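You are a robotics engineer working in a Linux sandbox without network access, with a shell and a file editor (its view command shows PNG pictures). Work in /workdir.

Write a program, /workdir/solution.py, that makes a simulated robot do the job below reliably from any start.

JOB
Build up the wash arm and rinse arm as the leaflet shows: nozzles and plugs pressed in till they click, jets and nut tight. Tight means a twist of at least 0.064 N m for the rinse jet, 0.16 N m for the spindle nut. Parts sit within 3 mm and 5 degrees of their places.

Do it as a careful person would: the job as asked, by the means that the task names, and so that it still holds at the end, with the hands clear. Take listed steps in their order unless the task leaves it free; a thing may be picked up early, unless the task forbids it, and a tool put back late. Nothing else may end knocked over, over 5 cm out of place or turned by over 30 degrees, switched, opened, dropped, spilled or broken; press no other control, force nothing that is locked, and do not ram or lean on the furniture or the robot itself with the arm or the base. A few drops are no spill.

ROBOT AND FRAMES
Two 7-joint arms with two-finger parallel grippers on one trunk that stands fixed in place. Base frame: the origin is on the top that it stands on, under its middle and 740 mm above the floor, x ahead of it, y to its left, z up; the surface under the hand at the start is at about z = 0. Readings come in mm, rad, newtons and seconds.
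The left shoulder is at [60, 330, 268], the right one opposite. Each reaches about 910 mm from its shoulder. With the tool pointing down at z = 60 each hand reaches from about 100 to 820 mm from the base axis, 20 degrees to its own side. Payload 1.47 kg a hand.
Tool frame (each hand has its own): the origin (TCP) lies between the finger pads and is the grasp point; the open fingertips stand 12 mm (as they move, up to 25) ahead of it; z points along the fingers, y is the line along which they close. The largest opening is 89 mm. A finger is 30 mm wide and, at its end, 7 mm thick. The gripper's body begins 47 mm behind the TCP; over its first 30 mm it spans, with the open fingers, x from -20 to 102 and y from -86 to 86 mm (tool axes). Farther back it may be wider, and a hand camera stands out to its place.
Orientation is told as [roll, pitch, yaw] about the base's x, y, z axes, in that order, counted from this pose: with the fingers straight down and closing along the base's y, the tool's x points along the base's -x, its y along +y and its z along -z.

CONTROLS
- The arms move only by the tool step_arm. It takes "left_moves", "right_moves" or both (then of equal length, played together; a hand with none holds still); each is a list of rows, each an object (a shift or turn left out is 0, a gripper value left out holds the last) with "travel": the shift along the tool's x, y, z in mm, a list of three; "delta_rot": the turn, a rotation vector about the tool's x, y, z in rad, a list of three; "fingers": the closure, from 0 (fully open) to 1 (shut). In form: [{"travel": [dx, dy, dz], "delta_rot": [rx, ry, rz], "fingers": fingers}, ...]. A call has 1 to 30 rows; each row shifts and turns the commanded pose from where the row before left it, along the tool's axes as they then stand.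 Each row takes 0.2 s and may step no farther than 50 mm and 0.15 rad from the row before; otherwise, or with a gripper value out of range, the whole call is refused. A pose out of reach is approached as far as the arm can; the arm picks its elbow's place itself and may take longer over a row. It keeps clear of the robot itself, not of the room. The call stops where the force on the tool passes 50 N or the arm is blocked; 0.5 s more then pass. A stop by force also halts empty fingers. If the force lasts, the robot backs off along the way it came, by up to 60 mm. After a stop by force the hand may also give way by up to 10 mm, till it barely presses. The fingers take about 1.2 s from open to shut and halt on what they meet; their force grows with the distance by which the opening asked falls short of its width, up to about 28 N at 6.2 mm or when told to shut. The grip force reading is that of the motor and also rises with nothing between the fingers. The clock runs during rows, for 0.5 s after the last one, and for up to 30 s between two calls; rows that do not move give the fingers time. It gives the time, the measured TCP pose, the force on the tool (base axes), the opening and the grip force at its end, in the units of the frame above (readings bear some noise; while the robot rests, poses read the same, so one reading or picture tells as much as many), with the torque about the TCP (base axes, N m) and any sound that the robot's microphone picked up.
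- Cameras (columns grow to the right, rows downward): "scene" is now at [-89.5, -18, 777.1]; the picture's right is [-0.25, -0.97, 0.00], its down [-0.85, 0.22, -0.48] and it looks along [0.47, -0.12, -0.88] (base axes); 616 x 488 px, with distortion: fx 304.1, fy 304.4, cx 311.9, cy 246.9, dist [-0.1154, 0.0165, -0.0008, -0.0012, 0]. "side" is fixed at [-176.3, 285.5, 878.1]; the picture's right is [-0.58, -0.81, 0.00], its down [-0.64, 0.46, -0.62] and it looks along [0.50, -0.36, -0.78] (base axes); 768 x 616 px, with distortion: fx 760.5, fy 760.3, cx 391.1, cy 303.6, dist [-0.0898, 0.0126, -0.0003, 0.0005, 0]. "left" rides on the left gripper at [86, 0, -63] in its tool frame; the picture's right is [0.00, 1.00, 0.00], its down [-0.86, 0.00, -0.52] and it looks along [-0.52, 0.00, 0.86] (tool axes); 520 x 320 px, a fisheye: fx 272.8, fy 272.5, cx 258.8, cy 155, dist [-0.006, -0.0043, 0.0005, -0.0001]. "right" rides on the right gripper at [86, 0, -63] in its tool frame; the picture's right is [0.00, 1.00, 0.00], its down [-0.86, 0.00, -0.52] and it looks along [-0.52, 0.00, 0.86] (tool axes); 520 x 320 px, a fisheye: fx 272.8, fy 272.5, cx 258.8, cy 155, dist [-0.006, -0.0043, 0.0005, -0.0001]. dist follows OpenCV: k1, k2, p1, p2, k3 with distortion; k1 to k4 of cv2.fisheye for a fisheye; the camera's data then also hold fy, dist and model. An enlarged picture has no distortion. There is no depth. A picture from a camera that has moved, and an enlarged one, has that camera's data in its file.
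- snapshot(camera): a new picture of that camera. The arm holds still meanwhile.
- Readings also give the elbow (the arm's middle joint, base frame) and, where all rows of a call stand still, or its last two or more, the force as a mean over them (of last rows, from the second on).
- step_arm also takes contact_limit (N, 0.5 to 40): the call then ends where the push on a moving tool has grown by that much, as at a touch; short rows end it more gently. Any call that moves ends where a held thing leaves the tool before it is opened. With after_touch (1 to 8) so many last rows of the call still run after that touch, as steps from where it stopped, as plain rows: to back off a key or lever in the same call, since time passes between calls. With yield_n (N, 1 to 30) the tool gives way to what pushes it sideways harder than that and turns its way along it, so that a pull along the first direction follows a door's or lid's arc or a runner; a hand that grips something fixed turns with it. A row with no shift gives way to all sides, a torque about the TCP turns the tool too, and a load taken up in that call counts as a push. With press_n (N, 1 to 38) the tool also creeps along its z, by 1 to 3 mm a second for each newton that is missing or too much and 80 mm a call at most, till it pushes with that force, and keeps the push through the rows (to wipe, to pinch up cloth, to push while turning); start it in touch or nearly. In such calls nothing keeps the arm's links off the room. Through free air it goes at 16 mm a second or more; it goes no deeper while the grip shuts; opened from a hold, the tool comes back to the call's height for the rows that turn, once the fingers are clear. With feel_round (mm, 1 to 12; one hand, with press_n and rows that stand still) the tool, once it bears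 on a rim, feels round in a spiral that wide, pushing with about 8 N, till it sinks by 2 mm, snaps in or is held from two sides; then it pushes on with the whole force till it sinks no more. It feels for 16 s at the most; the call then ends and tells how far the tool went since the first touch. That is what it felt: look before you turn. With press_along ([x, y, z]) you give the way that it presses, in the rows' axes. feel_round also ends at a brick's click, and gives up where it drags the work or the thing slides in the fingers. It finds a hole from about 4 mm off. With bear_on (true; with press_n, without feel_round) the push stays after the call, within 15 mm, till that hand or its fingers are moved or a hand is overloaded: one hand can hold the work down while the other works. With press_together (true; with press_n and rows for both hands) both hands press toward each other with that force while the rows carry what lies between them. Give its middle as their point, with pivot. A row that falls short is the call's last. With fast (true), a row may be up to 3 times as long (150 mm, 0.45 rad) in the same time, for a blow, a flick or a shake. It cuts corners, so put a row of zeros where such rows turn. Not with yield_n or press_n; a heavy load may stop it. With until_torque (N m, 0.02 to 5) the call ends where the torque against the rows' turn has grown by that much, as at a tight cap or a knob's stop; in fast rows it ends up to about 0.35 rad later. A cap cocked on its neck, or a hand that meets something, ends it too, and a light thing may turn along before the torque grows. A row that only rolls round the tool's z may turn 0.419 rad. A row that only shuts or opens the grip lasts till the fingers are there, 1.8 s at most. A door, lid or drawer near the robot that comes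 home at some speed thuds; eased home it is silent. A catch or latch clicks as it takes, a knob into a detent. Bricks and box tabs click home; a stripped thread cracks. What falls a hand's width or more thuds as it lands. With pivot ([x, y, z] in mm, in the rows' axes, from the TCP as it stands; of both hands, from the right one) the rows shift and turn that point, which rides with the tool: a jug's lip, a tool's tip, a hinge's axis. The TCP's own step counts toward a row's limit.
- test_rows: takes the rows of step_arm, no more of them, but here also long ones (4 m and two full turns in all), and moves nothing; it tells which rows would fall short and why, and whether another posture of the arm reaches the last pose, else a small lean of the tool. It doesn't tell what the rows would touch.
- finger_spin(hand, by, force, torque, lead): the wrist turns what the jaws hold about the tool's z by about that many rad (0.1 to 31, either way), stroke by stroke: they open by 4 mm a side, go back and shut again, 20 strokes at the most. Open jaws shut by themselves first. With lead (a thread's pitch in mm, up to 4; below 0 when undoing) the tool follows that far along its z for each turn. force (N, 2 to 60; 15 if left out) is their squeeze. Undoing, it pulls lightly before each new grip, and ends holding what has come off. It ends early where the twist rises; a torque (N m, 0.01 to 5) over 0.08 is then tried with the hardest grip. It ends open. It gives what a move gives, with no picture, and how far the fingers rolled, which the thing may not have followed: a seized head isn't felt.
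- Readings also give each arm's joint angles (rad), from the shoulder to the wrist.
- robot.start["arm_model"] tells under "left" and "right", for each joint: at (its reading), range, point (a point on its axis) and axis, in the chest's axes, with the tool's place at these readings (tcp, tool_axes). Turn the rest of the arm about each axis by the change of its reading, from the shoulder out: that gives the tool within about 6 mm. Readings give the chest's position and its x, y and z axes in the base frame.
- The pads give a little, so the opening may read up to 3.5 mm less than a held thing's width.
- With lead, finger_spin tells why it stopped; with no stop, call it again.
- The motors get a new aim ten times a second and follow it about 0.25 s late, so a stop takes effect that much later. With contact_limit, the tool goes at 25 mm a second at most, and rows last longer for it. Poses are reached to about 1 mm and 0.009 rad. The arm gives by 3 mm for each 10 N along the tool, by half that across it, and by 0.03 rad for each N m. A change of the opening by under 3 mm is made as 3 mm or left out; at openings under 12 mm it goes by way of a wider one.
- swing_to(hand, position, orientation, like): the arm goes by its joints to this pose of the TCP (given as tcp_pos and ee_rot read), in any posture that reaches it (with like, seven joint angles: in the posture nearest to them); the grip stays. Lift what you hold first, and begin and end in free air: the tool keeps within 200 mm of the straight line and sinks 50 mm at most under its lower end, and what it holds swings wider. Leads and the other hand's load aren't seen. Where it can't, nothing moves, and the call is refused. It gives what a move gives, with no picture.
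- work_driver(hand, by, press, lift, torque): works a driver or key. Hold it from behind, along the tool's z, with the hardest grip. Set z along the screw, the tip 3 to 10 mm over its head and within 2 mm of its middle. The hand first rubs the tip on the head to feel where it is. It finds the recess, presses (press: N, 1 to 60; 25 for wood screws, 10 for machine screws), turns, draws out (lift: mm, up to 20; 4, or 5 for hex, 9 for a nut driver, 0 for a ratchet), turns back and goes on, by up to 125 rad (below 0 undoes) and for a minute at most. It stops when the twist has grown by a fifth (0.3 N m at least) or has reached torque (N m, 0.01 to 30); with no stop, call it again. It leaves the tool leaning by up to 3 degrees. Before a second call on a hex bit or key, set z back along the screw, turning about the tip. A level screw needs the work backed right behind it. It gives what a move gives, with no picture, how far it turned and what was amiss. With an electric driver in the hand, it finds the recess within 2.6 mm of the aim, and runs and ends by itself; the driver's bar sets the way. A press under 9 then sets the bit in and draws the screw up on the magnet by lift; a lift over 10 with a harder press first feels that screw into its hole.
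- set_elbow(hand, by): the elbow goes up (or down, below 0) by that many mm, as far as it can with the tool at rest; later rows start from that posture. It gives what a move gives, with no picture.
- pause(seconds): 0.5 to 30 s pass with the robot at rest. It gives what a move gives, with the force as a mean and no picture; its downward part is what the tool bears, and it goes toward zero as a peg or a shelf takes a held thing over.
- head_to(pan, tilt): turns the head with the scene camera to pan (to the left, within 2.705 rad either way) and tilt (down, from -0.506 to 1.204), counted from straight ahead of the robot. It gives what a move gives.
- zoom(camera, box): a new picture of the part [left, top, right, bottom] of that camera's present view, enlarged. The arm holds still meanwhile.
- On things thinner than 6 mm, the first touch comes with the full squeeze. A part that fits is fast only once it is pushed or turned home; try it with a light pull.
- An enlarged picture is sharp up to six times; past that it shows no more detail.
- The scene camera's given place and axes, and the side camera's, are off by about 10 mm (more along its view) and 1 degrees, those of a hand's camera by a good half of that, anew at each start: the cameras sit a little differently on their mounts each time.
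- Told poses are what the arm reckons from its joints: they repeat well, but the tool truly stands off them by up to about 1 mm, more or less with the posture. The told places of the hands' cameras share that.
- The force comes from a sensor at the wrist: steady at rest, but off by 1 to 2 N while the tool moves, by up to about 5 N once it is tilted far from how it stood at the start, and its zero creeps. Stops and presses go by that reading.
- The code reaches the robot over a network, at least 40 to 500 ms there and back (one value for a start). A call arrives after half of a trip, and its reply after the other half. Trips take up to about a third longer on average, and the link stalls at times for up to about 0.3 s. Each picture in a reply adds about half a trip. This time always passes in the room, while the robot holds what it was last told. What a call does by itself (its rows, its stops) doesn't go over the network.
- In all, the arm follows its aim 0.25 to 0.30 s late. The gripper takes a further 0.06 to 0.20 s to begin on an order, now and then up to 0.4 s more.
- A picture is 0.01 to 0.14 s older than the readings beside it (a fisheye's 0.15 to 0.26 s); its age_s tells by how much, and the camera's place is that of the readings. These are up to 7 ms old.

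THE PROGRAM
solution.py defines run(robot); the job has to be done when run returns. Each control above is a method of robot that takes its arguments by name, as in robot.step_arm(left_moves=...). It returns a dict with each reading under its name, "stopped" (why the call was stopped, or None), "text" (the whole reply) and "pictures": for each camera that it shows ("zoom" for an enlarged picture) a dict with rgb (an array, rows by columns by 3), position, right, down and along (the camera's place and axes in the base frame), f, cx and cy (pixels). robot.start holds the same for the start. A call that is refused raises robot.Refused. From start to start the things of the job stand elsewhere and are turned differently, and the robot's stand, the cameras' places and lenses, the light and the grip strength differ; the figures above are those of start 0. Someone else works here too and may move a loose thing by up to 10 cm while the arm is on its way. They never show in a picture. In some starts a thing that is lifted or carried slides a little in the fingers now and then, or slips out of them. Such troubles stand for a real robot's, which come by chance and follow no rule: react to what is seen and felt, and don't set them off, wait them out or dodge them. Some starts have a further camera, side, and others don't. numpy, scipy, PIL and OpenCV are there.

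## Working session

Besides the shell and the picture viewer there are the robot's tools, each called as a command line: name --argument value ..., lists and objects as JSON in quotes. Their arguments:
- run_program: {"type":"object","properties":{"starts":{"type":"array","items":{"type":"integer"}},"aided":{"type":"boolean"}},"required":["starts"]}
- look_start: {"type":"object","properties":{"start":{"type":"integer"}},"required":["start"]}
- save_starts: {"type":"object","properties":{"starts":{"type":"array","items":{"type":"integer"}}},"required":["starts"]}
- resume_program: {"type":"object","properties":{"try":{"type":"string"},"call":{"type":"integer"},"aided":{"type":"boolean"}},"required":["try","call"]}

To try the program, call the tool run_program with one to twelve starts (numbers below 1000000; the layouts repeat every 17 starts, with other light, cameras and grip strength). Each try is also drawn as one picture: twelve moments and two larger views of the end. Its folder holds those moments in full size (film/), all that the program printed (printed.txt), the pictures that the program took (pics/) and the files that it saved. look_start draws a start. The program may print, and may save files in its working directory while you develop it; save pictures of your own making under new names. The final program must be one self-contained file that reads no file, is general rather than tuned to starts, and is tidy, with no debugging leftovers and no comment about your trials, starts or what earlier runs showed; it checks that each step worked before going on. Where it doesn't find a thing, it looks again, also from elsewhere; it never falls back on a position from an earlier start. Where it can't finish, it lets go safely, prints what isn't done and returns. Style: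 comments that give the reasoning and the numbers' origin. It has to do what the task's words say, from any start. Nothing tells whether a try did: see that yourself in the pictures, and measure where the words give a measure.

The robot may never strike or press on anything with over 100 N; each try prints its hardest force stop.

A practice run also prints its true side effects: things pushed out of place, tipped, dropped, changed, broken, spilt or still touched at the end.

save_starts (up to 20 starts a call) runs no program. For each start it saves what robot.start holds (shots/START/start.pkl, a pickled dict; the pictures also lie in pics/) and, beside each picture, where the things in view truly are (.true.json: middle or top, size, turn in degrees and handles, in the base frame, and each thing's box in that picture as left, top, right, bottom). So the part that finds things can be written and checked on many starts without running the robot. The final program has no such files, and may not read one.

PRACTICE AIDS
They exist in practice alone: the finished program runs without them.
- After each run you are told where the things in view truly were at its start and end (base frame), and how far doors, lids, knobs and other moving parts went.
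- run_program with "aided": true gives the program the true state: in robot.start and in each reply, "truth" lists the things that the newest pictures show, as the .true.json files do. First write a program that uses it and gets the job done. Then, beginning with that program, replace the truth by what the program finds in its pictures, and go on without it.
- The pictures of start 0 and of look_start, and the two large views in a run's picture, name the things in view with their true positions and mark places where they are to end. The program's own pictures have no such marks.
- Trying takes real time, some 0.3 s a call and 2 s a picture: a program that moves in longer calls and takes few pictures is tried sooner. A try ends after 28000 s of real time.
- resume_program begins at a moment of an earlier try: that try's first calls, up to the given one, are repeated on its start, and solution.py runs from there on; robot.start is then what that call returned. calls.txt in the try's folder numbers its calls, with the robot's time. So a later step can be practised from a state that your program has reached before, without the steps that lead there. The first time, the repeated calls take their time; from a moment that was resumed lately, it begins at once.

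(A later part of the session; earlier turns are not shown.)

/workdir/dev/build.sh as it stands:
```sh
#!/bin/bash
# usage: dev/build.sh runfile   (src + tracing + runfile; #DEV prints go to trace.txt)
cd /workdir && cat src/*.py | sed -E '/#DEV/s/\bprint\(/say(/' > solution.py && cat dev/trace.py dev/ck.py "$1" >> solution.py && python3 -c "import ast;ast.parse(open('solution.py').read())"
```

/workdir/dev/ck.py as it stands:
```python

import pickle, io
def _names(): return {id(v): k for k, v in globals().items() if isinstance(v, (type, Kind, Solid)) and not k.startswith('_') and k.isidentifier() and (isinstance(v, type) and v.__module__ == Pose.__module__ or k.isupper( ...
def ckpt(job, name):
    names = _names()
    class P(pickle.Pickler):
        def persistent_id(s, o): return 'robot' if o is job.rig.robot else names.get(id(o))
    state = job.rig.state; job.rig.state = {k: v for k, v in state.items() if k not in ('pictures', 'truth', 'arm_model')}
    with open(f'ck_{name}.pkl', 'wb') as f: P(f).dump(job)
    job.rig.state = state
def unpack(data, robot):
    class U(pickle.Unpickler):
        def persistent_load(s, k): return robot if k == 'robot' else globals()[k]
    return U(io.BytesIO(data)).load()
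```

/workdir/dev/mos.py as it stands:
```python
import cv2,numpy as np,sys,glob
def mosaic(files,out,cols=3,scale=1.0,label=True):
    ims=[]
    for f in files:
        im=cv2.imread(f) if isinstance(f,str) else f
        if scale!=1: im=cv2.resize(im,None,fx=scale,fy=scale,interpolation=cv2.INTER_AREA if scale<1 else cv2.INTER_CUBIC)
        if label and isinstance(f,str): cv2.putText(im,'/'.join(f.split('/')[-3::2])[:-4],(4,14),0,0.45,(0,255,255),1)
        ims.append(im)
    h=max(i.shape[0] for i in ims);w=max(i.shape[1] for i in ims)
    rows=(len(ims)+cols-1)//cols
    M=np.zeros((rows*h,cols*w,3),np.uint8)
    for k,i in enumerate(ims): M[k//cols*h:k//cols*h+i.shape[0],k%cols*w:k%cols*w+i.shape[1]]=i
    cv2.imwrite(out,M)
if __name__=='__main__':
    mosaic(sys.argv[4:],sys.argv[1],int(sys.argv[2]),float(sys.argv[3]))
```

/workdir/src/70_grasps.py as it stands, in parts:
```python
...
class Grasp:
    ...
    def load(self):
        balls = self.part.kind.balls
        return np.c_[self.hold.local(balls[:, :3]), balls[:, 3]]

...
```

```bash
cd /workdir; cat dev/t.sh dev/tr.sh dev/r_short.py dev/r_full.py dev/resume.sh; grep -n "=====\|TROUBLE" runs/031_start*/trace.txt | cut -c1-200
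```

```text
t () 
{ 
    n=$(grep "TROUBLE" runs/$1/trace.txt | sed -n "$2p" | sed -E 's/\[([0-9]+)\].*/\1/');
    W=${W:-170} dev/tr.sh $1 $((n-$3)) $((n+$4));
    echo
}
#!/bin/bash
# dev/tr.sh run [from-call [to-call]]
awk -v a=${2:-0} -v b=${3:-99999} '/^\[[0-9]+\]/{n=substr($1,2,length($1)-2)+0} n>=a && n<=b' /workdir/runs/$1/trace.txt | grep -v '^  File\|^    \|Traceback\|^$\|as was asked' | sed -E 's/ +/ /g; s/\[ /[/g; s/ \]/]/g' | cut -c1-${W:-200}
def run(robot):
    job = Job(robot)
    job.seats = [s for s in job.seats if not s.bar or (s.kind is NOZZLE and s.reach in (140,)) or (s.kind is PLUG and s.reach < 0) or (s.kind is JET and s.reach in (70, -135))]
    try:
        job.run()
    except Exception as e:
        say(traceback.format_exc()); print('FAIL', repr(e)); ckpt(job, 'fail')
    say('END t', job.rig.state['time_s'], 'real', round(time.time() - T0), 'cpu', round(time.process_time()))
    save_log()
def run(robot):
    job = Job(robot)
    try:
        job.run()
    except Exception as e:
        say(traceback.format_exc()); print('FAIL', repr(e)); ckpt(job, 'fail')
    say('END t', job.rig.state['time_s'], 'real', round(time.time() - T0), 'cpu', round(time.process_time()))
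    save_log()
#!/bin/bash
# dev/resume.sh run ckpt bodyfile : builds solution.py that unpacks the checkpoint into `job` and runs the body
cd /workdir && { echo "import base64"; echo "CK = '$(base64 -w0 runs/$1/ck_$2.pkl)'"; echo "def run(robot):"; echo "    job = unpack(base64.b64decode(CK), robot); CALLS[0] = $2; rig, scene, hands = job.rig, job.scene, job.hands"; echo "    if not hasattr(rig, 'axes'): rig.axes = {h: rig.pose(h).R for h in HANDS}"; echo "    try:"; sed 's/^/        /' $3; echo "    except Exception as e:"; echo "        say(traceback.format_exc()); print('FAIL', repr(e)); ckpt(job, 'fail')"; echo "    save_log()"; } > /tmp/runfile.py && dev/build.sh /tmp/runfile.py
runs/031_start1/trace.txt:7:[75] ===== seal ring t 100 real 93 cpu 14 None
runs/031_start1/trace.txt:25:[123] ===== thrust washer t 193 real 214 cpu 16 None
runs/031_start1/trace.txt:41:[188] ===== wash arm t 292 real 303 cpu 18 None
runs/031_start1/trace.txt:45:[199] TROUBLE wash arm Trouble("the spacer sleeve isn't where it should be") None
runs/031_start1/trace.txt:87:[338] ===== bearing bush t 520 real 568 cpu 40 None
runs/031_start1/trace.txt:108:[389] ===== wash nozzle at +140 mm t 600 real 682 cpu 45 None
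runs/031_start1/trace.txt:138:[445] ===== end plug at -180 mm t 681 real 930 cpu 47 None
runs/031_start1/trace.txt:185:[537] ===== spacer sleeve t 825 real 1303 cpu 51 None
runs/031_start1/trace.txt:199:[567] ===== rinse arm t 874 real 1370 cpu 52 None
runs/031_start1/trace.txt:207:[588] TROUBLE rinse arm Trouble('no rinse arm is to be had') None
runs/031_start1/trace.txt:240:[670] ===== rinse jet at +70 mm t 1027 real 1600 cpu 73 None
runs/031_start1/trace.txt:266:[728] ===== rinse jet at -135 mm t 1182 real 2102 cpu 75 None
runs/031_start1/trace.txt:301:[789] ===== top washer t 1370 real 2772 cpu 77 None
runs/031_start1/trace.txt:319:[831] ===== spindle nut t 1431 real 2866 cpu 78 None
runs/031_start10/trace.txt:7:[73] ===== seal ring t 101 real 92 cpu 13 None
runs/031_start10/trace.txt:22:[118] ===== thrust washer t 184 real 194 cpu 14 None
runs/031_start10/trace.txt:44:[166] ===== wash arm t 266 real 287 cpu 15 None
runs/031_start10/trace.txt:92:[308] TROUBLE wash arm Trouble("the wash arm doesn't go down the spindle") None
runs/031_start10/trace.txt:115:[376] TROUBLE wash arm Trouble("the wash arm isn't where it was seen") None
runs/031_start10/trace.txt:124:[412] TROUBLE wash arm Trouble("the wash arm isn't where it was seen") None
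runs/031_start10/trace.txt:132:[448] TROUBLE wash arm Trouble("the wash arm isn't where it was seen") None
runs/031_start10/trace.txt:140:[482] TROUBLE wash arm Trouble("the wash arm isn't where it was seen") None
runs/031_start10/trace.txt:148:[518] TROUBLE wash arm Trouble("the wash arm isn't where it was seen") None
runs/031_start10/trace.txt:156:[551] TROUBLE wash arm Trouble("the wash arm isn't where it was seen") None
runs/031_start10/trace.txt:164:[584] TROUBLE wash arm Trouble("the wash arm isn't where it was seen") None
runs/031_start3/trace.txt:7:[75] ===== seal ring t 97 real 87 cpu 14 None
runs/031_start3/trace.txt:22:[116] ===== thrust washer t 170 real 177 cpu 15 None
runs/031_start3/trace.txt:29:[141] TROUBLE thrust washer Trouble('the thrust washer has slid in the fingers') None
runs/031_start3/trace.txt:54:[205] ===== wash arm t 307 real 325 cpu 33 None
runs/031_start3/trace.txt:99:[329] ===== bearing bush t 487 real 537 cpu 37 None
runs/031_start3/trace.txt:126:[410] ===== wash nozzle at +140 mm t 613 real 684 cpu 46 None
runs/031_start3/trace.txt:153:[459] ===== end plug at -180 mm t 686 real 908 cpu 47 None
runs/031_start3/trace.txt:177:[511] ===== spacer sleeve t 763 real 1087 cpu 49 None
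runs/031_start3/trace.txt:191:[544] ===== rinse arm t 813 real 1162 cpu 50 None
runs/031_start3/trace.txt:197:[570] TROUBLE rinse arm Dropped('stopped in row 5 (left hand): the held thing left the tool; the commanded pose is now the measured one') None
runs/031_start3/trace.txt:230:[652] ===== rinse jet at +70 mm t 956 real 1376 cpu 62 None
runs/031_start3/trace.txt:249:[689] TROUBLE rinse jet at +70 mm Trouble('stopped in row 2 (left hand): the force on the tool passed its limit at 50 N (the readings are from after the stop); the comman
runs/031_start3/trace.txt:265:[727] TROUBLE rinse jet at +70 mm NoWay('neither hand can take the rinse jet where it is') None
runs/031_start3/trace.txt:280:[758] TROUBLE rinse jet at +70 mm NoWay('neither hand can take the rinse jet where it is') None
runs/031_start3/trace.txt:295:[790] TROUBLE rinse jet at +70 mm NoWay('neither hand can take the rinse jet where it is') None
runs/031_start3/trace.txt:310:[821] TROUBLE rinse jet at +70 mm NoWay('neither hand can take the rinse jet where it is') None
runs/031_start3/trace.txt:325:[853] TROUBLE rinse jet at +70 mm NoWay('neither hand can take the rinse jet where it is') None
runs/031_start3/trace.txt:340:[889] TROUBLE rinse jet at +70 mm NoWay('neither hand can take the rinse jet where it is') None
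runs/031_start3/trace.txt:355:[920] TROUBLE rinse jet at +70 mm NoWay('neither hand can take the rinse jet where it is') None
runs/031_start7/trace.txt:7:[76] ===== seal ring t 109 real 99 cpu 15 None
runs/031_start7/trace.txt:22:[126] ===== thrust washer t 207 real 217 cpu 16 None
runs/031_start7/trace.txt:37:[166] ===== wash arm t 278 real 284 cpu 17 None
runs/031_start7/trace.txt:76:[292] TROUBLE wash arm Trouble('the wash arm has slid in the fingers') None
runs/031_start7/trace.txt:104:[381] ===== bearing bush t 636 real 693 cpu 47 None
runs/031_start7/trace.txt:147:[443] TROUBLE bearing bush Trouble("the bearing bush doesn't go down the spindle") None
runs/031_start7/trace.txt:174:[516] ===== wash nozzle at +140 mm t 863 real 1086 cpu 70 None
runs/031_start7/trace.txt:203:[577] ===== end plug at -180 mm t 964 real 1356 cpu 72 None
runs/031_start7/trace.txt:247:[680] ===== spacer sleeve t 1136 real 1709 cpu 77 None
runs/031_start7/trace.txt:261:[715] ===== rinse arm t 1195 real 1801 cpu 78 None
runs/031_start7/trace.txt:263:[721] TROUBLE rinse arm Trouble("the rinse arm isn't where it was seen") None
runs/031_start7/trace.txt:273:[756] TROUBLE rinse arm Trouble("the rinse arm isn't where it was seen") None
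runs/031_start7/trace.txt:283:[790] TROUBLE rinse arm Trouble("the rinse arm isn't where it was seen") None
runs/031_start7/trace.txt:307:[855] ===== rinse jet at +70 mm t 1402 real 2061 cpu 113 None
runs/031_start7/trace.txt:331:[900] ===== rinse jet at -135 mm t 1552 real 2550 cpu 114 None
runs/031_start7/trace.txt:369:[976] ===== top washer t 1729 real 3043 cpu 117 None
runs/031_start7/trace.txt:385:[1014] ===== spindle nut t 1787 real 3124 cpu 118 None
runs/031_start7/trace.txt:438:[1115] TROUBLE None Trouble("the arms don't stay in line") None
runs/031_start7/trace.txt:470:[1178] TROUBLE None Trouble("the arms don't stay in line") None
runs/031_start7/trace.txt:502:[1244] TROUBLE None Trouble("the arms don't stay in line") None
runs/031_start8/trace.txt:7:[71] ===== seal ring t 90 real 82 cpu 13 None
runs/031_start8/trace.txt:22:[111] ===== thrust washer t 167 real 179 cpu 14 None
runs/031_start8/trace.txt:37:[151] ===== wash arm t 234 real 258 cpu 15 None
runs/031_start8/trace.txt:73:[254] ===== bearing bush t 390 real 426 cpu 21 None
runs/031_start8/trace.txt:94:[297] ===== wash nozzle at +140 mm t 456 real 526 cpu 24 None
runs/031_start8/trace.txt:141:[397] ===== end plug at -180 mm t 612 real 879 cpu 28 None
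runs/031_start8/trace.txt:177:[474] ===== spacer sleeve t 732 real 1148 cpu 33 None
runs/031_start8/trace.txt:183:[491] TROUBLE spacer sleeve Trouble('the spacer sleeve has slid in the fingers') None
runs/031_start8/trace.txt:210:[557] ===== rinse arm t 849 real 1302 cpu 46 None
runs/031_start8/trace.txt:225:[598] ===== rinse jet at +70 mm t 916 real 1397 cpu 47 None
runs/031_start8/trace.txt:283:[744] ===== rinse jet at -135 mm t 1208 real 2130 cpu 57 None
runs/031_start8/trace.txt:312:[817] ===== top washer t 1385 real 2720 cpu 60 None
runs/031_start8/trace.txt:329:[852] ===== spindle nut t 1438 real 2800 cpu 61 None
runs/031_start8/trace.txt:383:[955] TROUBLE None Trouble("the arms don't stay in line") None
```

```bash
cd /workdir; cat dev/off.py; cat dev/devlog.py 2>/dev/null; ls dev; cat dev/build.sh
```

```text
# offline helpers: exec(open('/workdir/dev/off.py').read())
import glob,pickle,sys,time,json
sys.path.insert(0,'/workdir/dev')
from mos import mosaic
exec(''.join(open(f).read() for f in sorted(glob.glob('/workdir/src/*.py'))))
np.set_printoptions(precision=2,suppress=True,linewidth=170)
class Log:
    def __init__(s,run):
        s.dir=glob.glob(f'/workdir/runs/{run}')[0]; s.L=pickle.load(open(s.dir+'/log.pkl','rb'))
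        s.files=sorted(glob.glob(s.dir+'/pics/*_zoom.png'),key=lambda f:int(f.split('/')[-1].split('_')[0]))[-len(s.L):]
        s.bench=Pose(*s.L[-1]['bench'])
    def __getitem__(s,i):
        e=s.L[i]; raw=cv2.imread(s.files[i])[...,::-1]
        p=Picture(cv2.GaussianBlur(raw.astype(np.float32),(0,0),0.9)/e['white'].astype(np.float32),Pose(*e['pose']),e['f'],e['centre'])
        p.hidden=cv2.imdecode(e['hidden'],0); p.meta=e; p.index=i; return p
    def pano(s,k=1):
        i=[j for j,e in enumerate(s.L) if e['name']=='scene'][1+6*k:7+6*k]
        return overhead([s[j] for j in i],s.bench.p+[-280,-630,0],s.bench.p+[260,620,0],1.4)
def bgr(p,gain=1.0): return (p.rgb[...,::-1]*gain).clip(0,255).astype(np.uint8).copy()
def truth(start): return json.load(open(f'/workdir/shots/{start%17}/pics/000_scene.true.json'))['things']
class Stub: pass
def draw(p,parts,gain=1.3,im=None,text=True):
    im=bgr(p,gain) if im is None else im
    for a in parts:
        for f in a.kind.features:
            if f.facing and f.facing*(unit(p.pose.p-a.pose.p)@a.pose.z)<0.2: continue
            X,n=outline(p,f,a.pose,3)
            for u,v in p.project(X).round().astype(int):
                if 0<=u<im.shape[1] and 0<=v<im.shape[0]: im[v,u]=(255,0,255)
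        u,v=p.project(a.pose.p).astype(int)
        if text: cv2.putText(im,f'{a.kind.name.split()[-1][:3]} {a.tilt():.0f} {a.share:.2f}',(u-25,v-int(min(a.kind.radius,25)*p.scale(a.pose.p))-2),0,0.4,(0,255,255),1)
    return im
def scene_of(L):
    e=Stub(); e.bench=L.bench; e.bounds=lambda:Eyes.bounds(e); S=Scene(None,e); S.fixtures=[x.moved(L.bench) for x in (*RACKS.values(), *RESTS, MAT, TABLE)]; return S
exec(open('/workdir/dev/ck.py').read())
def load(run,name):
    return unpack(open(glob.glob(f'/workdir/runs/{run}/ck_{name}.pkl')[0],'rb').read(),None)
def why(job,part,ways):
    P=job.planner; G=list(P.grasps(part,ways)); print('geometric',len(G),[(g.way.pitch,round(g.way.tilt),round(np.degrees(angle_between(g.tool().z,-UP)))) for g in G][:14])
    for h in HANDS:
        for g in G[:6]:
            sp=job.rig.space(h,hand_balls(g.opening),alone=True); q=postures(h,g.tool()); n0=len(q)
            q=q[(np.abs(q[:, 0]) < 2.6) & (np.abs(q[:, 2]) < 2.4) & (q[:, 3] > 0.55)]
            c=sp.clearance(q,True) if len(q) else [-99]; hov=sp.above(g.approach())
            print(h,n0,len(q),'best clear %.0f'%np.max(c),q[np.argmax(c)] if len(q) else '', 'hover',hov.p-g.tool().p,'entry',sp.entry([hov,g.approach(),g.tool()],job.rig.joints(h))[1])
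base0.py
build.sh
cal0.py
cam.py
ck.py
dims.py
ev.py
kin.py
mock.py
mos.py
mount0.pkl
off.py
pics.py
r_full.py
r_short.py
r_simple.py
rect.py
resume.sh
show.py
snaps.py
sub.py
t.sh
tr.sh
trace.py
v0.py
where.py
xp.py
xq.py
#!/bin/bash
# usage: dev/build.sh runfile   (src + tracing + runfile; #DEV prints go to trace.txt)
cd /workdir && cat src/*.py | sed -E '/#DEV/s/\bprint\(/say(/' > solution.py && cat dev/trace.py dev/ck.py "$1" >> solution.py && python3 -c "import ast;ast.parse(open('solution.py').read())"
```

```bash
cd /workdir; cat dev/trace.py; W=190 dev/tr.sh 031_start3 652 730; echo; W=190 dev/tr.sh 031_start1 670 790
```

```text
# ---- development tracing (not part of the final program)
import pickle, time, traceback
np.set_printoptions(precision=2, suppress=True, linewidth=170)
Picture.index = -1
LOG = []; MOVES = []; OUT = open('trace.txt', 'w'); CALLS = [0]; T0 = time.time()
def say(*a): print(f'[{CALLS[0]}]', *a, file=OUT, flush=True)
_call = Rig.call
def _traced(s, control, **a):
    CALLS[0] += 1; q0 = {h: s.joints(h) for h in HANDS}
    try: r = _call(s, control, **a)
    except s.robot.Refused as e: say('   REFUSED', control, str(e)[:150]); raise
    MOVES.append((CALLS[0], control, a, {k: v for k, v in r.items() if k not in ('pictures', 'text')}, r['text'] if r.get('stopped') or 'press_n' in a else ''))
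    if r.get('stopped') and 'as was asked' not in r['stopped']: say('   STOP', control, r['stopped'][:110])
    if control == 'swing_to':
        off = np.abs(s.joints(a['hand']) - a['like']).max()
        if off > 0.3 or r.get('stopped'): say('   swing off', a['hand'], q0[a['hand']], '->', np.array(a['like']), 'got', s.joints(a['hand']))
    for l in r['text'].split('\n'):
        if l.startswith('heard'): say('   >>', l)
    return r
Rig.call = _traced
_zoom = Eyes.zoom
def _zoomed(s, name, box):
    p = _zoom(s, name, box)
    LOG.append(dict(call=CALLS[0], name=name, pose=(p.pose.p, p.pose.R), f=p.f, centre=p.centre, white=s.cameras[name].white, hidden=cv2.imencode('.png', p.hidden)[1],
                    tool={h: (s.rig.pose(h).p, s.rig.pose(h).R, s.rig.opening(h)) for h in HANDS}, bench=None if s.bench is None else (s.bench.p, s.bench.R)))
    LOG[-1]['truth'] = MOVES[-1][3].get('truth')
    p.index = len(LOG) - 1
    return p
Eyes.zoom = _zoomed
def save_log(): pickle.dump(LOG, open('log.pkl', 'wb')); pickle.dump(MOVES, open('moves.pkl', 'wb'))
[652] refit rinse[369.2 -0.4 116.] t0 a0 s0.83 by [-0.8 0.56 -1.42] [-0.33 0.57 -0.46] 0.62 pic 116
[652] ===== rinse jet at +70 mm t 956 real 1376 cpu 62 None
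[654] take right jet[454.1 -195.5 22.] t0 a10 s0.73 lean 0.0 (0, 0, 21) spot [0. 0. 22.5] 33 1.53
[658] refit jet[454.1 -195.5 22.] t0 a10 s0.73 by [0.28 0.05 -0.] [-0.03 0.01 -0.12] 0.81 pic 117
[661] touched False False -0.29 [0.45 -0.4 -0.29]
[663] grip 20.9 21 27.9 [0.01 0.26 -0.27]
[665] take left rinse[369.2 -0.4 116.] t0 a0 s0.83 lean 0.0 (0, 0, 19.4) spot [-135. 0. 18.5] 39.4 1.45
[671] refit rinse[369.2 -0.4 116.] t0 a0 s0.83 by [-0.59 0.12 -0.15] [0.01 -0.09 -0.61] 0.75 pic 118
[675] touched False False -0.53 [-0.22 -0.59 -0.54]
[677] grip 19.3 19.4 27.6 [-0.56 0.54 -0.43]
[677] swivel [-0.01 0.09 0.61]
[680] in hand [-0.61 -0.17 -0.66] [-0. 0.65 0.] 0.51 w 20.3 pic 119
[680] slid? [0.22 -0.18 -2.03] [-0. -0.33 0.] 0.54
[680] refit rinse[368.6 -0.2 115.8] t0 a-0 s0.83 by [-0.16 1.12 -0.] [-0. 0. 0.29] 0.78 pic 119
[682] lower 39.8 -> 12.6 False [0.27 0.27 12.95] [-0.15 0.11 0.09]
[683] lower 12.9 -> 0 True [-0.03 -0.03 3.25] [-0.35 -0.19 0.69]
[684] bear 4.7 [438.5 0.4 154.3] [0.28 0.18 4.78] 0.2 [0.14 0.33 0.91]
[685] bear 5 [438.4 0.3 154.3] [-0.05 -0.1 5.03] 0.3 [-0.27 -0.89 2.49]
[686] bear 5 [438.4 0.3 154.4] [-0.17 -0.15 5.05] 0.2 [-0.33 -0.67 3.13]
[688] bear 4 [438. -0.4 152.2] [0.02 -0.29 3.09] -0.1 [2.17 -0.19 2.04]
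[689] TROUBLE rinse jet at +70 mm Trouble('stopped in row 2 (left hand): the force on the tool passed its limit at 50 N (the readings are from after the stop); the commanded pose is now the 
[690] pull [3.5 3.46 -7.11] True
[705] refit manifold[369.2 -0.4 0.] t0 a0 s0.77? by [-1.17 0.46 0.] [-0.04 0.02 0.02] 0.86 pic -1
[705] swing rinse[368.6 -0.2 115.8] t0 a-0 s0.83 -0.1550347174588614 0.7304962774093886
[705] swing wash[369.3 -0.4 69.3] t0 a90 s0.83 0.7290356494495022 0.8924855489665474
[705] survey manifold[369.2 -0.4 0.] t0 a0 s0.77? [top[378.3 -391.8 4.] t0 a0 s0.94?, jet[262.7 -378.3 11.] t180 a180 s0.90?, jet[409. -405.5 11.] t180 a-180 s0.88?, nut[486.7 -300.6 14.3] t
[706] in recovery: NoWay('neither hand has a view of this place')
[714] refit manifold[369.2 -0.4 0.] t0 a0 s0.77 by [-1.2 0.4 0.] [-0.01 0.01 -0.06] 0.86 pic -1
[714] swing rinse[368.6 -0.2 115.8] t0 a-0 s0.83 -0.17525559661041143 0.7446887617855694
[714] swing wash[369.3 -0.4 69.3] t0 a91 s0.83 -0.34832578874005216 0.8979733616129938
[714] survey manifold[369.2 -0.4 0.] t0 a0 s0.77 [top[378.2 -391.8 4.] t0 a0 s0.94?, jet[262.7 -378.3 11.] t180 a180 s0.90?, jet[409. -405.5 11.] t180 a-180 s0.89?, nut[486.7 -300.7 14.3] t1
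[720] on seat? [-0.33 1.31 4.19] jet[438.3 0.5 132.9] t1 a4 s0.84? 0.9895833 pic 132
[727] refit manifold[369.2 -0.4 0.] t0 a0 s0.77 by [-1.21 0.4 -0.] [-0.01 0.01 -0.06] 0.87 pic -1
[727] swing rinse[368.6 -0.2 115.8] t0 a-0 s0.83 -0.18136598775145069 0.747565842873413
[727] swing wash[369.3 -0.4 69.3] t0 a91 s0.83 -0.32464288161618565 0.8954692001588916
[727] survey manifold[369.2 -0.4 0.] t0 a0 s0.77 [top[378.2 -391.8 4.] t0 a0 s0.94?, jet[262.7 -378.3 11.] t180 a180 s0.90?, jet[409. -405.5 11.] t180 a-180 s0.89?, nut[486.6 -300.7 14.3] t1
[727] TROUBLE rinse jet at +70 mm NoWay('neither hand can take the rinse jet where it is') None

[670] refit rinse[322.4 49.3 116.] t0 a0 s0.63 by [-1.33 0.45 -0.6] [-0.12 -0.56 -2.87] 0.76 pic 118
[670] ===== rinse jet at +70 mm t 1027 real 1600 cpu 73 None
[672] take right jet[181.8 -205.3 22.] t0 a-174 s0.76 lean 0.0 (0, 0, 21) spot [0. 0. 22.5] 33 2.97
[679] refit jet[181.8 -205.3 22.] t0 a-174 s0.76 by [0.98 -0.62 -0.] [-0. -0.01 -0.18] 0.78 pic 119
[681] touched False False -0.1 [0.23 -0.33 -0.1]
[683] grip 20.8 21 27.5 [1.42 0.83 -0.31]
[685] take left rinse[322.4 49.3 116.] t0 a0 s0.63 lean 0.0 (0, 0, 19.4) spot [-135. 0. 18.5] 39.4 1.63
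[691] refit rinse[322.4 49.3 116.] t0 a0 s0.63 by [-0.03 1.02 -0.24] [0.11 -0.99 -2.98] 0.85 pic 120
[694] touched False False -0.03 [-0.33 0.23 0.27]
[696] grip 19.2 19.4 27.7 [-0.92 0.19 0.02]
[696] swivel [-0.11 0.99 2.98]
[699] REFUSED swing_to it found no way there; nothing moved
[707] in hand [0.13 0.13 0.21] [0.01 0.07 0.] 0.94 w 20.8 pic 121
[707] refit rinse[322.3 50.3 115.8] t0 a0 s0.63 by [-1.93 -0.39 -0.] [-0.01 0.01 -0.36] 0.78 pic 121
[709] lower 40.2 -> 12.6 False [-0.31 -0.06 12.65] [0.27 -0.04 0.07]
[710] lower 12.6 -> 0 True [-0.01 0.94 4.85] [-0.03 0.06 0.97]
[711] bear 5.0 [390.1 50.2 155.6] [-0.79 1.41 3.4] 0.2 [-0.2 0.57 1.09]
[712] bear 5 [389.6 50. 153.5] [2.25 3.31 1.76] -0.5 [-0.67 -0.28 1.33]
[713] bear 5 [389.6 50.2 153.4] [1.7 1.19 3.63] -0.1 [2.67 -0.91 0.54]
[714] bear 5 [389.8 50.5 153.2] [-0.16 0.24 4.34] 0.1 [0.37 -0.66 1.38]
[716] bear 4 [390.2 50.2 150.9] [0.52 -0.05 3.89] 0.1 [0.04 0.63 1.19]
[717] bear 4 [390.2 50.2 151.] [-0.02 -0.57 4.25] -0.1 [-0.29 -0.44 1.84]
[718] bear 4 [390.2 50. 150.9] [0.36 0.49 3.75] 0.1 [0.09 -0.51 1.12]
[719] rolled [390.4 50.5 150.3] [1.62 3.03 1.73] [0.73 0.2 0.13 2.02 -0.03 0.92 2.66]
[720] pull [3.16 4.81 -4.] True
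[722] STOP finger_spin the twist at the wrist rose to the torque asked for
[722] spin 14.835 7 [-0.31 1.04 -3.75] to go 0.6192733304369176
[728] ===== rinse jet at -135 mm t 1182 real 2102 cpu 75 None
[739] inspect [291.62 -306.07 11.] [jet[289.6 -304.8 14.] t0 a0 s0.76]
[739] take right jet[289.6 -304.8 14.] t0 a0 s0.76 lean 0.0 (0, 0, 21) spot [0. 0. 22.5] 33 2.31
[743] refit jet[289.6 -304.8 14.] t0 a0 s0.76 by [0.21 -0.97 0.] [-0. -0.01 0.25] 0.89 pic 124
[745] touched False False 0.1 [-0.46 -0.34 0.1]
[747] grip 20.8 21 27.9 [2.1 0.67 0.2]
[749] take left rinse[322.3 50.3 115.8] t0 a0 s0.63 lean 0.0 (0, 0, 20.2) spot [-102. 0. 18.5] 40.2 1.36
[752] refit rinse[322.3 50.3 115.8] t0 a0 s0.63 by [-0.9 -0.12 -0.02] [0.11 -1.89 -0.1] 0.72 pic 125
[754] touched False False -0.61 [0.2 0.03 -0.61]
[756] grip 20.1 20.2 28.1 [-1. 0. 0.09]
[756] swivel [-0.11 1.89 0.1]
[761] in hand [0.33 -0.15 0.11] [-0.01 -0.39 -0.] 0.93 w 20.8 pic 126
[761] refit rinse[321.4 50.2 115.7] t0 a0 s0.63 by [-0.01 -0.95 0.] [-0. 0.01 0.99] 0.74 pic 126
[763] lower 39.9 -> 12.6 False [-0.05 0.04 12.52] [0.1 0.03 -0.46]
[764] lower 12.5 -> 0 True [-0.15 0.04 10.92] [-0.1 -0.17 -0.16]
[765] bear 4 [186.5 46.8 161.2] [-0.46 0.63 2.66] 0.9 [-0.87 0.26 4.89]
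[766] bear 5 [186.4 47. 161.3] [0.64 0.24 5.13] 0.7 [-2.07 0.61 7.86]
[767] bear 5 [186.1 47. 161.2] [0.25 0.1 5.] 0.8 [1.1 0.44 8.48]
[768] bear 5 [186.4 47.2 161.5] [-0.73 -0.26 6.13] 0.5 [-0.61 -0.1 10.42]
[769] bear 0 [186.4 46.9 162.6] [-0.01 -0.15 1.73] -0.3 [0.21 0.05 6.26]
[770] bear 0 [186.2 48.1 162.6] [0.04 0.27 0.48] -0.8 [1.01 -0.08 4.36]
[771] bear 0 [186.4 48. 162.8] [0.01 0.48 0.41] -0.7 [0.17 0.11 2.87]
[772] bear 0 [186.4 48. 163.6] [0.16 0.16 -0.26] -0.4 [0.25 0.01 1.2]
[773] feel_round ['the right tool went since the first touch: [-0.8, -1.3, -5.6]']
[773] after [-1.85 1.34 -0.08] [-0.3 0.38 7.12]
[774] bear 4 [185.2 48.7 151.7] [0.73 0.48 7.18] 3.0 [-1.55 1.03 11.38]
[775] bear 4 [185.5 49.2 152.9] [-0.73 0.2 5.56] 2.2 [-0.61 1.4 13.42]
[776] rolled [184.8 50.2 153.1] [-0.64 3.12 5.22] [0.38 -0.21 0.86 2.42 0.21 0.85 2.47]
[777] bear 0 [185. 50.6 153.9] [0.21 1.4 2.3] 0.9 [-1.59 0.56 11.75]
[778] bear 0 [185.3 51.4 155.5] [1.27 -0.25 1.27] 0.0 [-0.98 -0.51 10.11]
[779] bear 0 [185.3 51.6 155.8] [-2.11 -0.18 1.57] -0.1 [1.38 0.08 8.31]
[780] bear 0 [185. 52.1 156.3] [0.12 -0.41 0.11] -0.2 [-0.04 -0.11 7.01]
[781] pull [1.28 -0.5 -5.79] True
[783] STOP finger_spin the twist at the wrist rose to the torque asked for
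[783] spin 14.015 8 [-1.05 3.84 3.72] to go -11.084312156804002
[789] ===== top washer t 1370 real 2772 cpu 77 None
```

```bash
cd /workdir; W=150 dev/tr.sh 031_start7 855 976 | grep -v "take right\|touched\|grip\|inspect"; echo; W=150 dev/tr.sh 031_start8 598 817 | grep -v "touched\|grip\|inspect" | tail -62
```

```text
[855] refit rinse[320.5 0.9 116.] t0 a-0 s0.77 by [-1.08 -0.79 -1.13] [1.11 0.87 0.06] 0.69 pic 176
[855] ===== rinse jet at +70 mm t 1402 real 2061 cpu 113 None
[859] refit jet[300.9 -390. 14.] t0 a38 s0.81 by [-0.11 0. -0.] [0.02 -0.02 0.42] 0.86 pic 177
[865] take left rinse[320.5 0.9 116.] t0 a-0 s0.77 lean 0.0 (0, 0, 19.4) spot [-135. 0. 18.5] 39.4 1.54
[872] refit rinse[320.5 0.9 116.] t0 a-0 s0.77 by [0.14 -0.76 -0.02] [0.03 -0.77 0.2] 0.84 pic 178
[876] swivel [-0.03 0.77 -0.2]
[880] in hand [-0.27 0.13 -0.23] [0.01 -0.12 0.] 0.89 w 20.3 pic 179
[880] refit rinse[320.6 0.1 116.] t0 a-0 s0.77 by [-1.02 0.32 0.] [0.01 0.01 0.41] 0.79 pic 179
[882] lower 39.0 -> 12.6 False [-0.2 -0.62 12.72] [-0.22 0.17 -0.12]
[884] lower 13.1 -> 0 True [0.5 -0.32 2.62] [0.28 -0.03 0.98]
[885] bear 5.0 [390.1 0.3 153.7] [0.99 0.44 4.59] -0.1 [-0.5 0.1 -0.14]
[886] bear 5 [390. 0.3 153.6] [0.81 0.3 4.94] -0.1 [-0.6 0.01 0.08]
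[887] bear 5 [390.1 0.3 153.6] [-0.35 0.61 3.77] 0.0 [-0.33 0.04 0.19]
[888] bear 4 [390. 0.7 153.7] [-1.48 -1.18 5.98] -0.2 [2.54 -0.18 1.37]
[889] bear 4 [389.8 0.4 153.7] [1. 0.41 3.58] -0.2 [-0.06 0.37 0.26]
[890] rolled [389.9 0.1 152.9] [3.15 0.73 2.83] [1.01 0.09 -0.23 2.16 0.02 0.9 2.42]
[891] bear 0 [389.9 0.4 153.7] [-1.49 0.68 -0.97] -0.1 [1.4 -0.4 -0.8]
[892] pull [-2.54 0.39 -3.41] True
[894] STOP finger_spin the twist at the wrist rose to the torque asked for
[894] spin 14.975 7 [-0.1 -0.82 -0.78] to go 1.4918665880187456
[900] ===== rinse jet at -135 mm t 1552 real 2550 cpu 114 None
[922] refit jet[246. -189.5 22.] t0 a0 s0.77 by [-0.12 0.04 -0.] [-0. -0.01 -0.35] 0.75 pic 182
[928] take left rinse[320.6 0.1 116.] t0 a-0 s0.77 lean 0.0 (0, 0, 20.2) spot [-102. 0. 18.5] 40.2 1.35
[931] refit rinse[320.6 0.1 116.] t0 a-0 s0.77 by [-0.23 -0.18 -0.1] [0.04 -0.84 -0.06] 0.74 pic 183
[936] swivel [-0.04 0.84 0.06]
[945] in hand [-0.19 0.29 -0.2] [0.01 0.03 0.] 0.9 w 20.6 pic 184
[945] refit rinse[320.4 -0.1 115.9] t0 a-0 s0.77 by [-0.75 0.01 0.] [-0. 0.01 0.89] 0.83 pic 184
[947] lower 39.4 -> 12.6 False [0.24 -0.24 12.89] [-0.11 0.05 0.21]
[948] lower 12.9 -> 0 True [-0.06 0.06 9.49] [-0.21 0.05 0.11]
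[949] bear 4.1 [184. -2.6 159.8] [0.92 0.46 2.99] 1.4 [-0.48 0.28 5.51]
[950] bear 5 [184.1 -2.7 160.] [0.02 0.72 5.27] 1.2 [-1.13 0.97 9.59]
[951] bear 5 [184.2 -2.3 159.9] [-0.26 -0.34 5.32] 1.2 [0.22 -0.11 10.64]
[952] bear 5 [184.3 -1.9 160.4] [-0.14 -0.16 5.75] 0.9 [-0.15 0.12 12.09]
[953] bear 0 [185.1 -1.7 161.4] [-1.21 0.07 2.7] 0.1 [-0.52 0.75 9.83]
[954] bear 0 [185.3 -0.7 162.5] [-0.19 -0.55 1.86] -0.3 [0.36 0.81 6.99]
[955] bear 0 [185.4 -0.8 163.8] [-0.41 0.09 0.43] -1.1 [-0.66 0.26 4.99]
[956] bear 0 [185.2 0.2 163.8] [-0.38 0.07 0.08] -0.9 [-0.07 -0.82 2.73]
[957] STOP step_arm stopped in row 2 (right hand): it sank and bears again, or is held from two sides; the commanded pose is now t
[957] feel_round ['the right tool went since the first touch: [-0.9, -1.7, -3.5]', 'stopped in row 2 (right hand): it sank and bears again, or is held
[957] after [-1.16 0.76 2.59] [-1.39 0.31 6.86]
[959] bear 4 [183.7 -1.2 153.8] [1.46 0.18 4.13] 2.1 [-1.83 1.65 6.91]
[960] bear 4 [183.8 -1.5 152.1] [0.43 0.53 0.18] -3.2 [3.45 -1.21 2.08]
[961] bear 4 [183.4 -2.1 150.6] [1.86 0.68 1.37] -2.4 [0.72 -1.6 -0.19]
[962] bear 4 [183.3 -2.3 149.] [-0.21 0.6 1.41] -1.3 [1.86 -1.89 -1.37]
[963] bear 4 [183.4 -3.1 148.2] [-0.09 1.7 1.5] -0.7 [-0.25 -0.93 -1.77]
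[964] bear 4 [182.8 -2.9 147.2] [1.6 1.12 2.37] -0.1 [0.97 -0.62 -0.74]
[965] bear 4 [182.8 -2.6 147.] [0.54 0.99 3.21] 0.0 [2.43 -0.57 0.06]
[966] rolled [183.1 -2. 146.3] [-0.12 1.73 3.81] [0.11 -0.6 1.07 2.56 0.62 0.99 1.49]
[967] bear 0 [183.5 -1.4 147.8] [-2.25 0.32 -0.56] 1.0 [1.9 0.13 -1.65]
[968] pull [0.16 1.09 -3.42] True
[970] STOP finger_spin the twist at the wrist rose to the torque asked for
[970] spin 10.28 6 [-1.16 1.16 -5.61] to go 2.349454084349386
[976] ===== top washer t 1729 real 3043 cpu 117 None

[623] lower 8.1 -> -6 True [-0.37 -0.07 -0.75] [0.44 0.55 1.07]
[638] take right jet[252.3 -226.2 19.] t180 a-180 s0.52 lean 10.0 (-60, -110, 21) spot [-6.5 0. 18.5] 33 2.16
[643] refit jet[252.3 -226.2 19.] t180 a-180 s0.52 by [-0.32 0.38 0.] [0.03 0.02 0.07] 0.88 pic 109
[650] put down at [440.55 -240.09 19.46]
[653] REFUSED swing_to it found no way there; nothing moved
[661] in hand [-0.44 -0.04 -0.48] [-0. 0.11 0.] 0.46 w 20.5 pic 110
[661] slid? [-6.02 -0.25 1.57] [-0.01 -14.71 0.] 0.68
[664] lower 46.9 -> 8 False [4.04 0.95 12.17] [0.27 -0.35 0.04]
[669] lower 12.7 -> -6 True [0.74 -0.65 2.17] [0.27 -0.35 0.14]
[679] take right jet[444.6 -238.9 18.5] t90 a62 s0.80 lean 30.0 (-60, 0, 21) spot [-1. -0. 23.] 33 2.48
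[685] refit jet[444.6 -238.9 18.5] t90 a62 s0.80 by [-0.72 -0.35 -0.] [0. 0. 1.52] 0.9 pic 113
[691] put down at [440.19 -120.09 22.]
[694] in hand [-0.47 -0.12 -0.59] [-0. 1.15 -0.] 0.76 w 20.5 pic 114
[695] lower 49.7 -> 8 False [-0. 0.3 8.13] [0.04 0.08 -0.36]
[696] lower 8.1 -> -6 True [-0.1 0.2 -0.77] [0.04 -0.02 0.94]
[701] refit jet[440.2 -120.1 22.] t0 a120 s0.80 by [-2.25 -2.1 -0.] [-0.01 0.04 1.51] 0.77 pic 115
[701] take right jet[437.9 -122.2 22.] t0 a122 s0.80 lean 0.0 (0, 0, 21) spot [0. 0. 22.5] 33 1.51
[704] refit jet[437.9 -122.2 22.] t0 a122 s0.80 by [3.46 1.84 -0.] [0.02 0.03 0.53] 0.74 pic 116
[711] take left rinse[368.4 0.2 116.] t0 a-2 s0.75 lean 0.0 (0, 0, 19.4) spot [-135. 0. 18.5] 39.4 1.41
[715] refit rinse[368.4 0.2 116.] t0 a-2 s0.75 by [0.92 -0.63 -0.25] [-1.42 -0.75 12.75] 0.68 pic 117
[720] swivel [1.42 0.75 -12.75]
[724] in hand [-0.75 -0.27 -0.95] [-0.01 0.62 0.] 0.6 w 20.9 pic 118
[724] slid? [0.57 -0.25 -2.72] [-0.01 0.11 0.] 0.65
[724] refit rinse[369.3 -0.5 115.7] t0 a-2 s0.75 by [1.05 0.99 0.] [0. -0. -0.16] 0.68 pic 118
[726] lower 39.9 -> 12.6 False [-0.22 -0.31 12.85] [-0.21 0.29 0.1]
[727] lower 12.9 -> 0 True [-0.12 0.19 3.15] [0.19 1.39 0.8]
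[728] bear 4.8 [440.3 -1.7 154.] [1.28 2.73 2.75] 0.0 [0.45 0.31 0.83]
[729] bear 5 [440.4 -1.5 153.9] [-0.59 0.02 5.54] -0.1 [0.09 -1.07 2.34]
[730] bear 5 [440.5 -1.4 153.8] [-0.34 0.09 5.36] 0.2 [0.69 -1.1 1.31]
[731] bear 5 [440.6 -1.1 153.8] [1.09 -0.49 5.15] -0.1 [-2.61 0.16 2.23]
[732] bear 4 [440.2 -1.2 153.9] [-0.41 0.4 4.17] -0.1 [1.41 -0.18 1.07]
[733] bear 4 [440.1 -1.1 153.9] [-0.49 0.54 3.99] 0.3 [0.72 1.17 0.91]
[734] rolled [438.6 0.2 153.] [-2.72 0.07 3.64] [0.65 0.19 0.07 2.03 -0.01 0.93 1.24]
[735] bear 0 [438.6 0.3 153.4] [-0.03 -0.95 -0.87] 0.0 [-2.11 0.37 0.28]
[736] pull [-0.14 -1.87 -4.56] True
[738] STOP finger_spin the twist at the wrist rose to the torque asked for
[738] spin 15.499 8 [-0.42 0.49 -1.05] to go 3.662327830213796
[744] ===== rinse jet at -135 mm t 1208 real 2130 cpu 57 None
[761] take right jet[203. -304.9 22.] t0 a-0 s0.63 lean 0.0 (0, 0, 21) spot [0. 0. 22.5] 33 3.05
[769] refit jet[203. -304.9 22.] t0 a-0 s0.63 by [1.13 -0.28 -0.] [-0.03 -0.01 -0.17] 0.82 pic 121
[775] take left rinse[369.3 -0.5 115.7] t0 a-2 s0.75 lean 0.0 (0, 0, 20.2) spot [-102. 0. 18.5] 40.2 1.36
[778] refit rinse[369.3 -0.5 115.7] t0 a-2 s0.75 by [0.44 0.61 -0.19] [-0.22 -0.07 -0.25] 0.75 pic 122
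[783] swivel [0.22 0.07 0.25]
[792] in hand [-0.38 -0.3 -0.27] [-0.01 0.62 0.] 0.84 w 20.5 pic 123
[792] refit rinse[369.8 0.1 115.6] t0 a-2 s0.75 by [1.45 -0.7 0.] [0. 0. 0.09] 0.74 pic 123
[795] lower 39.0 -> 12.6 False [-0.43 -0.94 12.52] [-0.08 -0.07 -0.2]
[797] lower 12.4 -> 0 True [-0.43 0.96 4.12] [0.02 -0.27 0.9]
[798] bear 4.9 [235.6 4.3 154.5] [1.06 0.74 2.94] 0.2 [-0.37 0.46 3.38]
[799] bear 5 [235.6 4.3 154.2] [-1.39 0.33 5.23] 0.4 [0.69 -0.38 5.57]
[800] bear 5 [235.6 4.4 154.2] [0.82 0.3 5.39] 0.4 [-1.15 0.69 6.23]
[801] bear 5 [235.6 4.3 154.3] [-0.44 0.22 4.42] 0.4 [0.98 -0.46 5.4]
[802] bear 4 [235.8 4.3 154.4] [-0.73 0.22 4.54] 0.3 [-0.32 -0.59 5.61]
[803] bear 4 [235.8 4.8 154.5] [1.2 -0.24 3.94] 0.2 [-0.9 0.65 6.34]
[804] rolled [234.6 4.8 153.8] [-0.5 1.02 4.1] [0.28 -0.29 0.79 2.48 0.26 0.89 1.4]
[805] bear 0 [234.6 5.4 154.6] [0.26 -0.35 -0.17] -0.2 [0.79 -0.19 2.98]
[806] bear 0 [234.9 5.5 154.7] [-2.47 -0.34 0.1] -0.3 [1.49 -0.14 2.76]
[807] bear 0 [234.5 5.5 154.2] [2.07 -0.25 0.9] 0.0 [-1.08 0.28 3.26]
[808] bear 0 [234.9 5.4 154.6] [-1.76 -0.16 1.13] -0.2 [0.31 -0.09 2.47]
[809] pull [-1.12 -0.21 -2.72] True
[811] STOP finger_spin the twist at the wrist rose to the torque asked for
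[811] spin 15.394 8 [-1.43 0.86 1.22] to go 7.999395880924975
[817] ===== top washer t 1385 real 2720 cpu 60 None
```

```bash
cd /workdir; cat dev/pics.py; python3 dev/pics.py 500 031_start1:125,126 031_start7:158,159; python3 - <<'E'
import pickle
L=pickle.load(open('/workdir/runs/031_start1/log.pkl','rb'))
for i in (119,120,121,124,125,126,127,128):
    t=L[i]['truth']
    print(i,[ (x) for x in (t or []) if 'rinse' in str(x.get('name',x.get('what','')))])
E
```

```text
# usage: dev/pics.py size run:i,j,k run:...   -> /tmp/v.png
exec(open('/workdir/dev/off.py').read())
size=int(sys.argv[1]); ims=[]
for a in sys.argv[2:]:
    run,idx=a.split(':'); L=Log(run)
    for i in idx.split(','):
        p=L[int(i)]; im=cv2.resize(bgr(p,1.15),(size,size),interpolation=cv2.INTER_AREA); cv2.putText(im,f'{run[9:]}:{i}',(3,14),0,0.5,(0,255,255),1); ims.append(im)
n=min(len(ims),1600//size); ims+=[ims[0]*0]*(-len(ims)%n)
cv2.imwrite('/tmp/v.png',np.vstack([np.hstack(ims[k:k+n]) for k in range(0,len(ims),n)]))
119 [{'name': 'rinse arm', 'centre': [320.0, 50.0, 116.0], 'size': [306.0, 42.0, 18.0], 'yaw': 177.0, 'tilt': 0, 'foot_top_z': [107.0, 125.0]}]
120 [{'name': 'rinse arm', 'centre': [320.0, 50.0, 116.0], 'size': [306.0, 42.0, 18.0], 'yaw': 177.0, 'tilt': 0, 'foot_top_z': [107.0, 125.0]}]
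121 [{'name': 'rinse arm', 'centre': [320.0, 50.0, 116.0], 'size': [306.0, 42.0, 18.0], 'yaw': 180.0, 'tilt': 1, 'foot_top_z': [105.0, 127.0]}]
124 [{'name': 'rinse arm', 'centre': [320.0, 50.0, 116.0], 'size': [306.0, 42.0, 18.0], 'yaw': 180.0, 'tilt': 0, 'foot_top_z': [107.0, 125.0]}]
125 [{'name': 'rinse arm', 'centre': [320.0, 50.0, 116.0], 'size': [306.0, 42.0, 18.0], 'yaw': 180.0, 'tilt': 0, 'foot_top_z': [107.0, 125.0]}]
126 [{'name': 'rinse arm', 'centre': [320.0, 50.0, 116.0], 'size': [306.0, 42.0, 18.0], 'yaw': 180.0, 'tilt': 2, 'foot_top_z': [102.0, 131.0]}]
127 [{'name': 'rinse arm', 'centre': [320.0, 50.0, 116.0], 'size': [306.0, 42.0, 18.0], 'yaw': 180.0, 'tilt': 0, 'foot_top_z': [107.0, 125.0]}]
128 [{'name': 'rinse arm', 'centre': [320.0, 50.0, 116.0], 'size': [306.0, 42.0, 18.0], 'yaw': 180.0, 'tilt': 0, 'foot_top_z': [107.0, 125.0]}]
```

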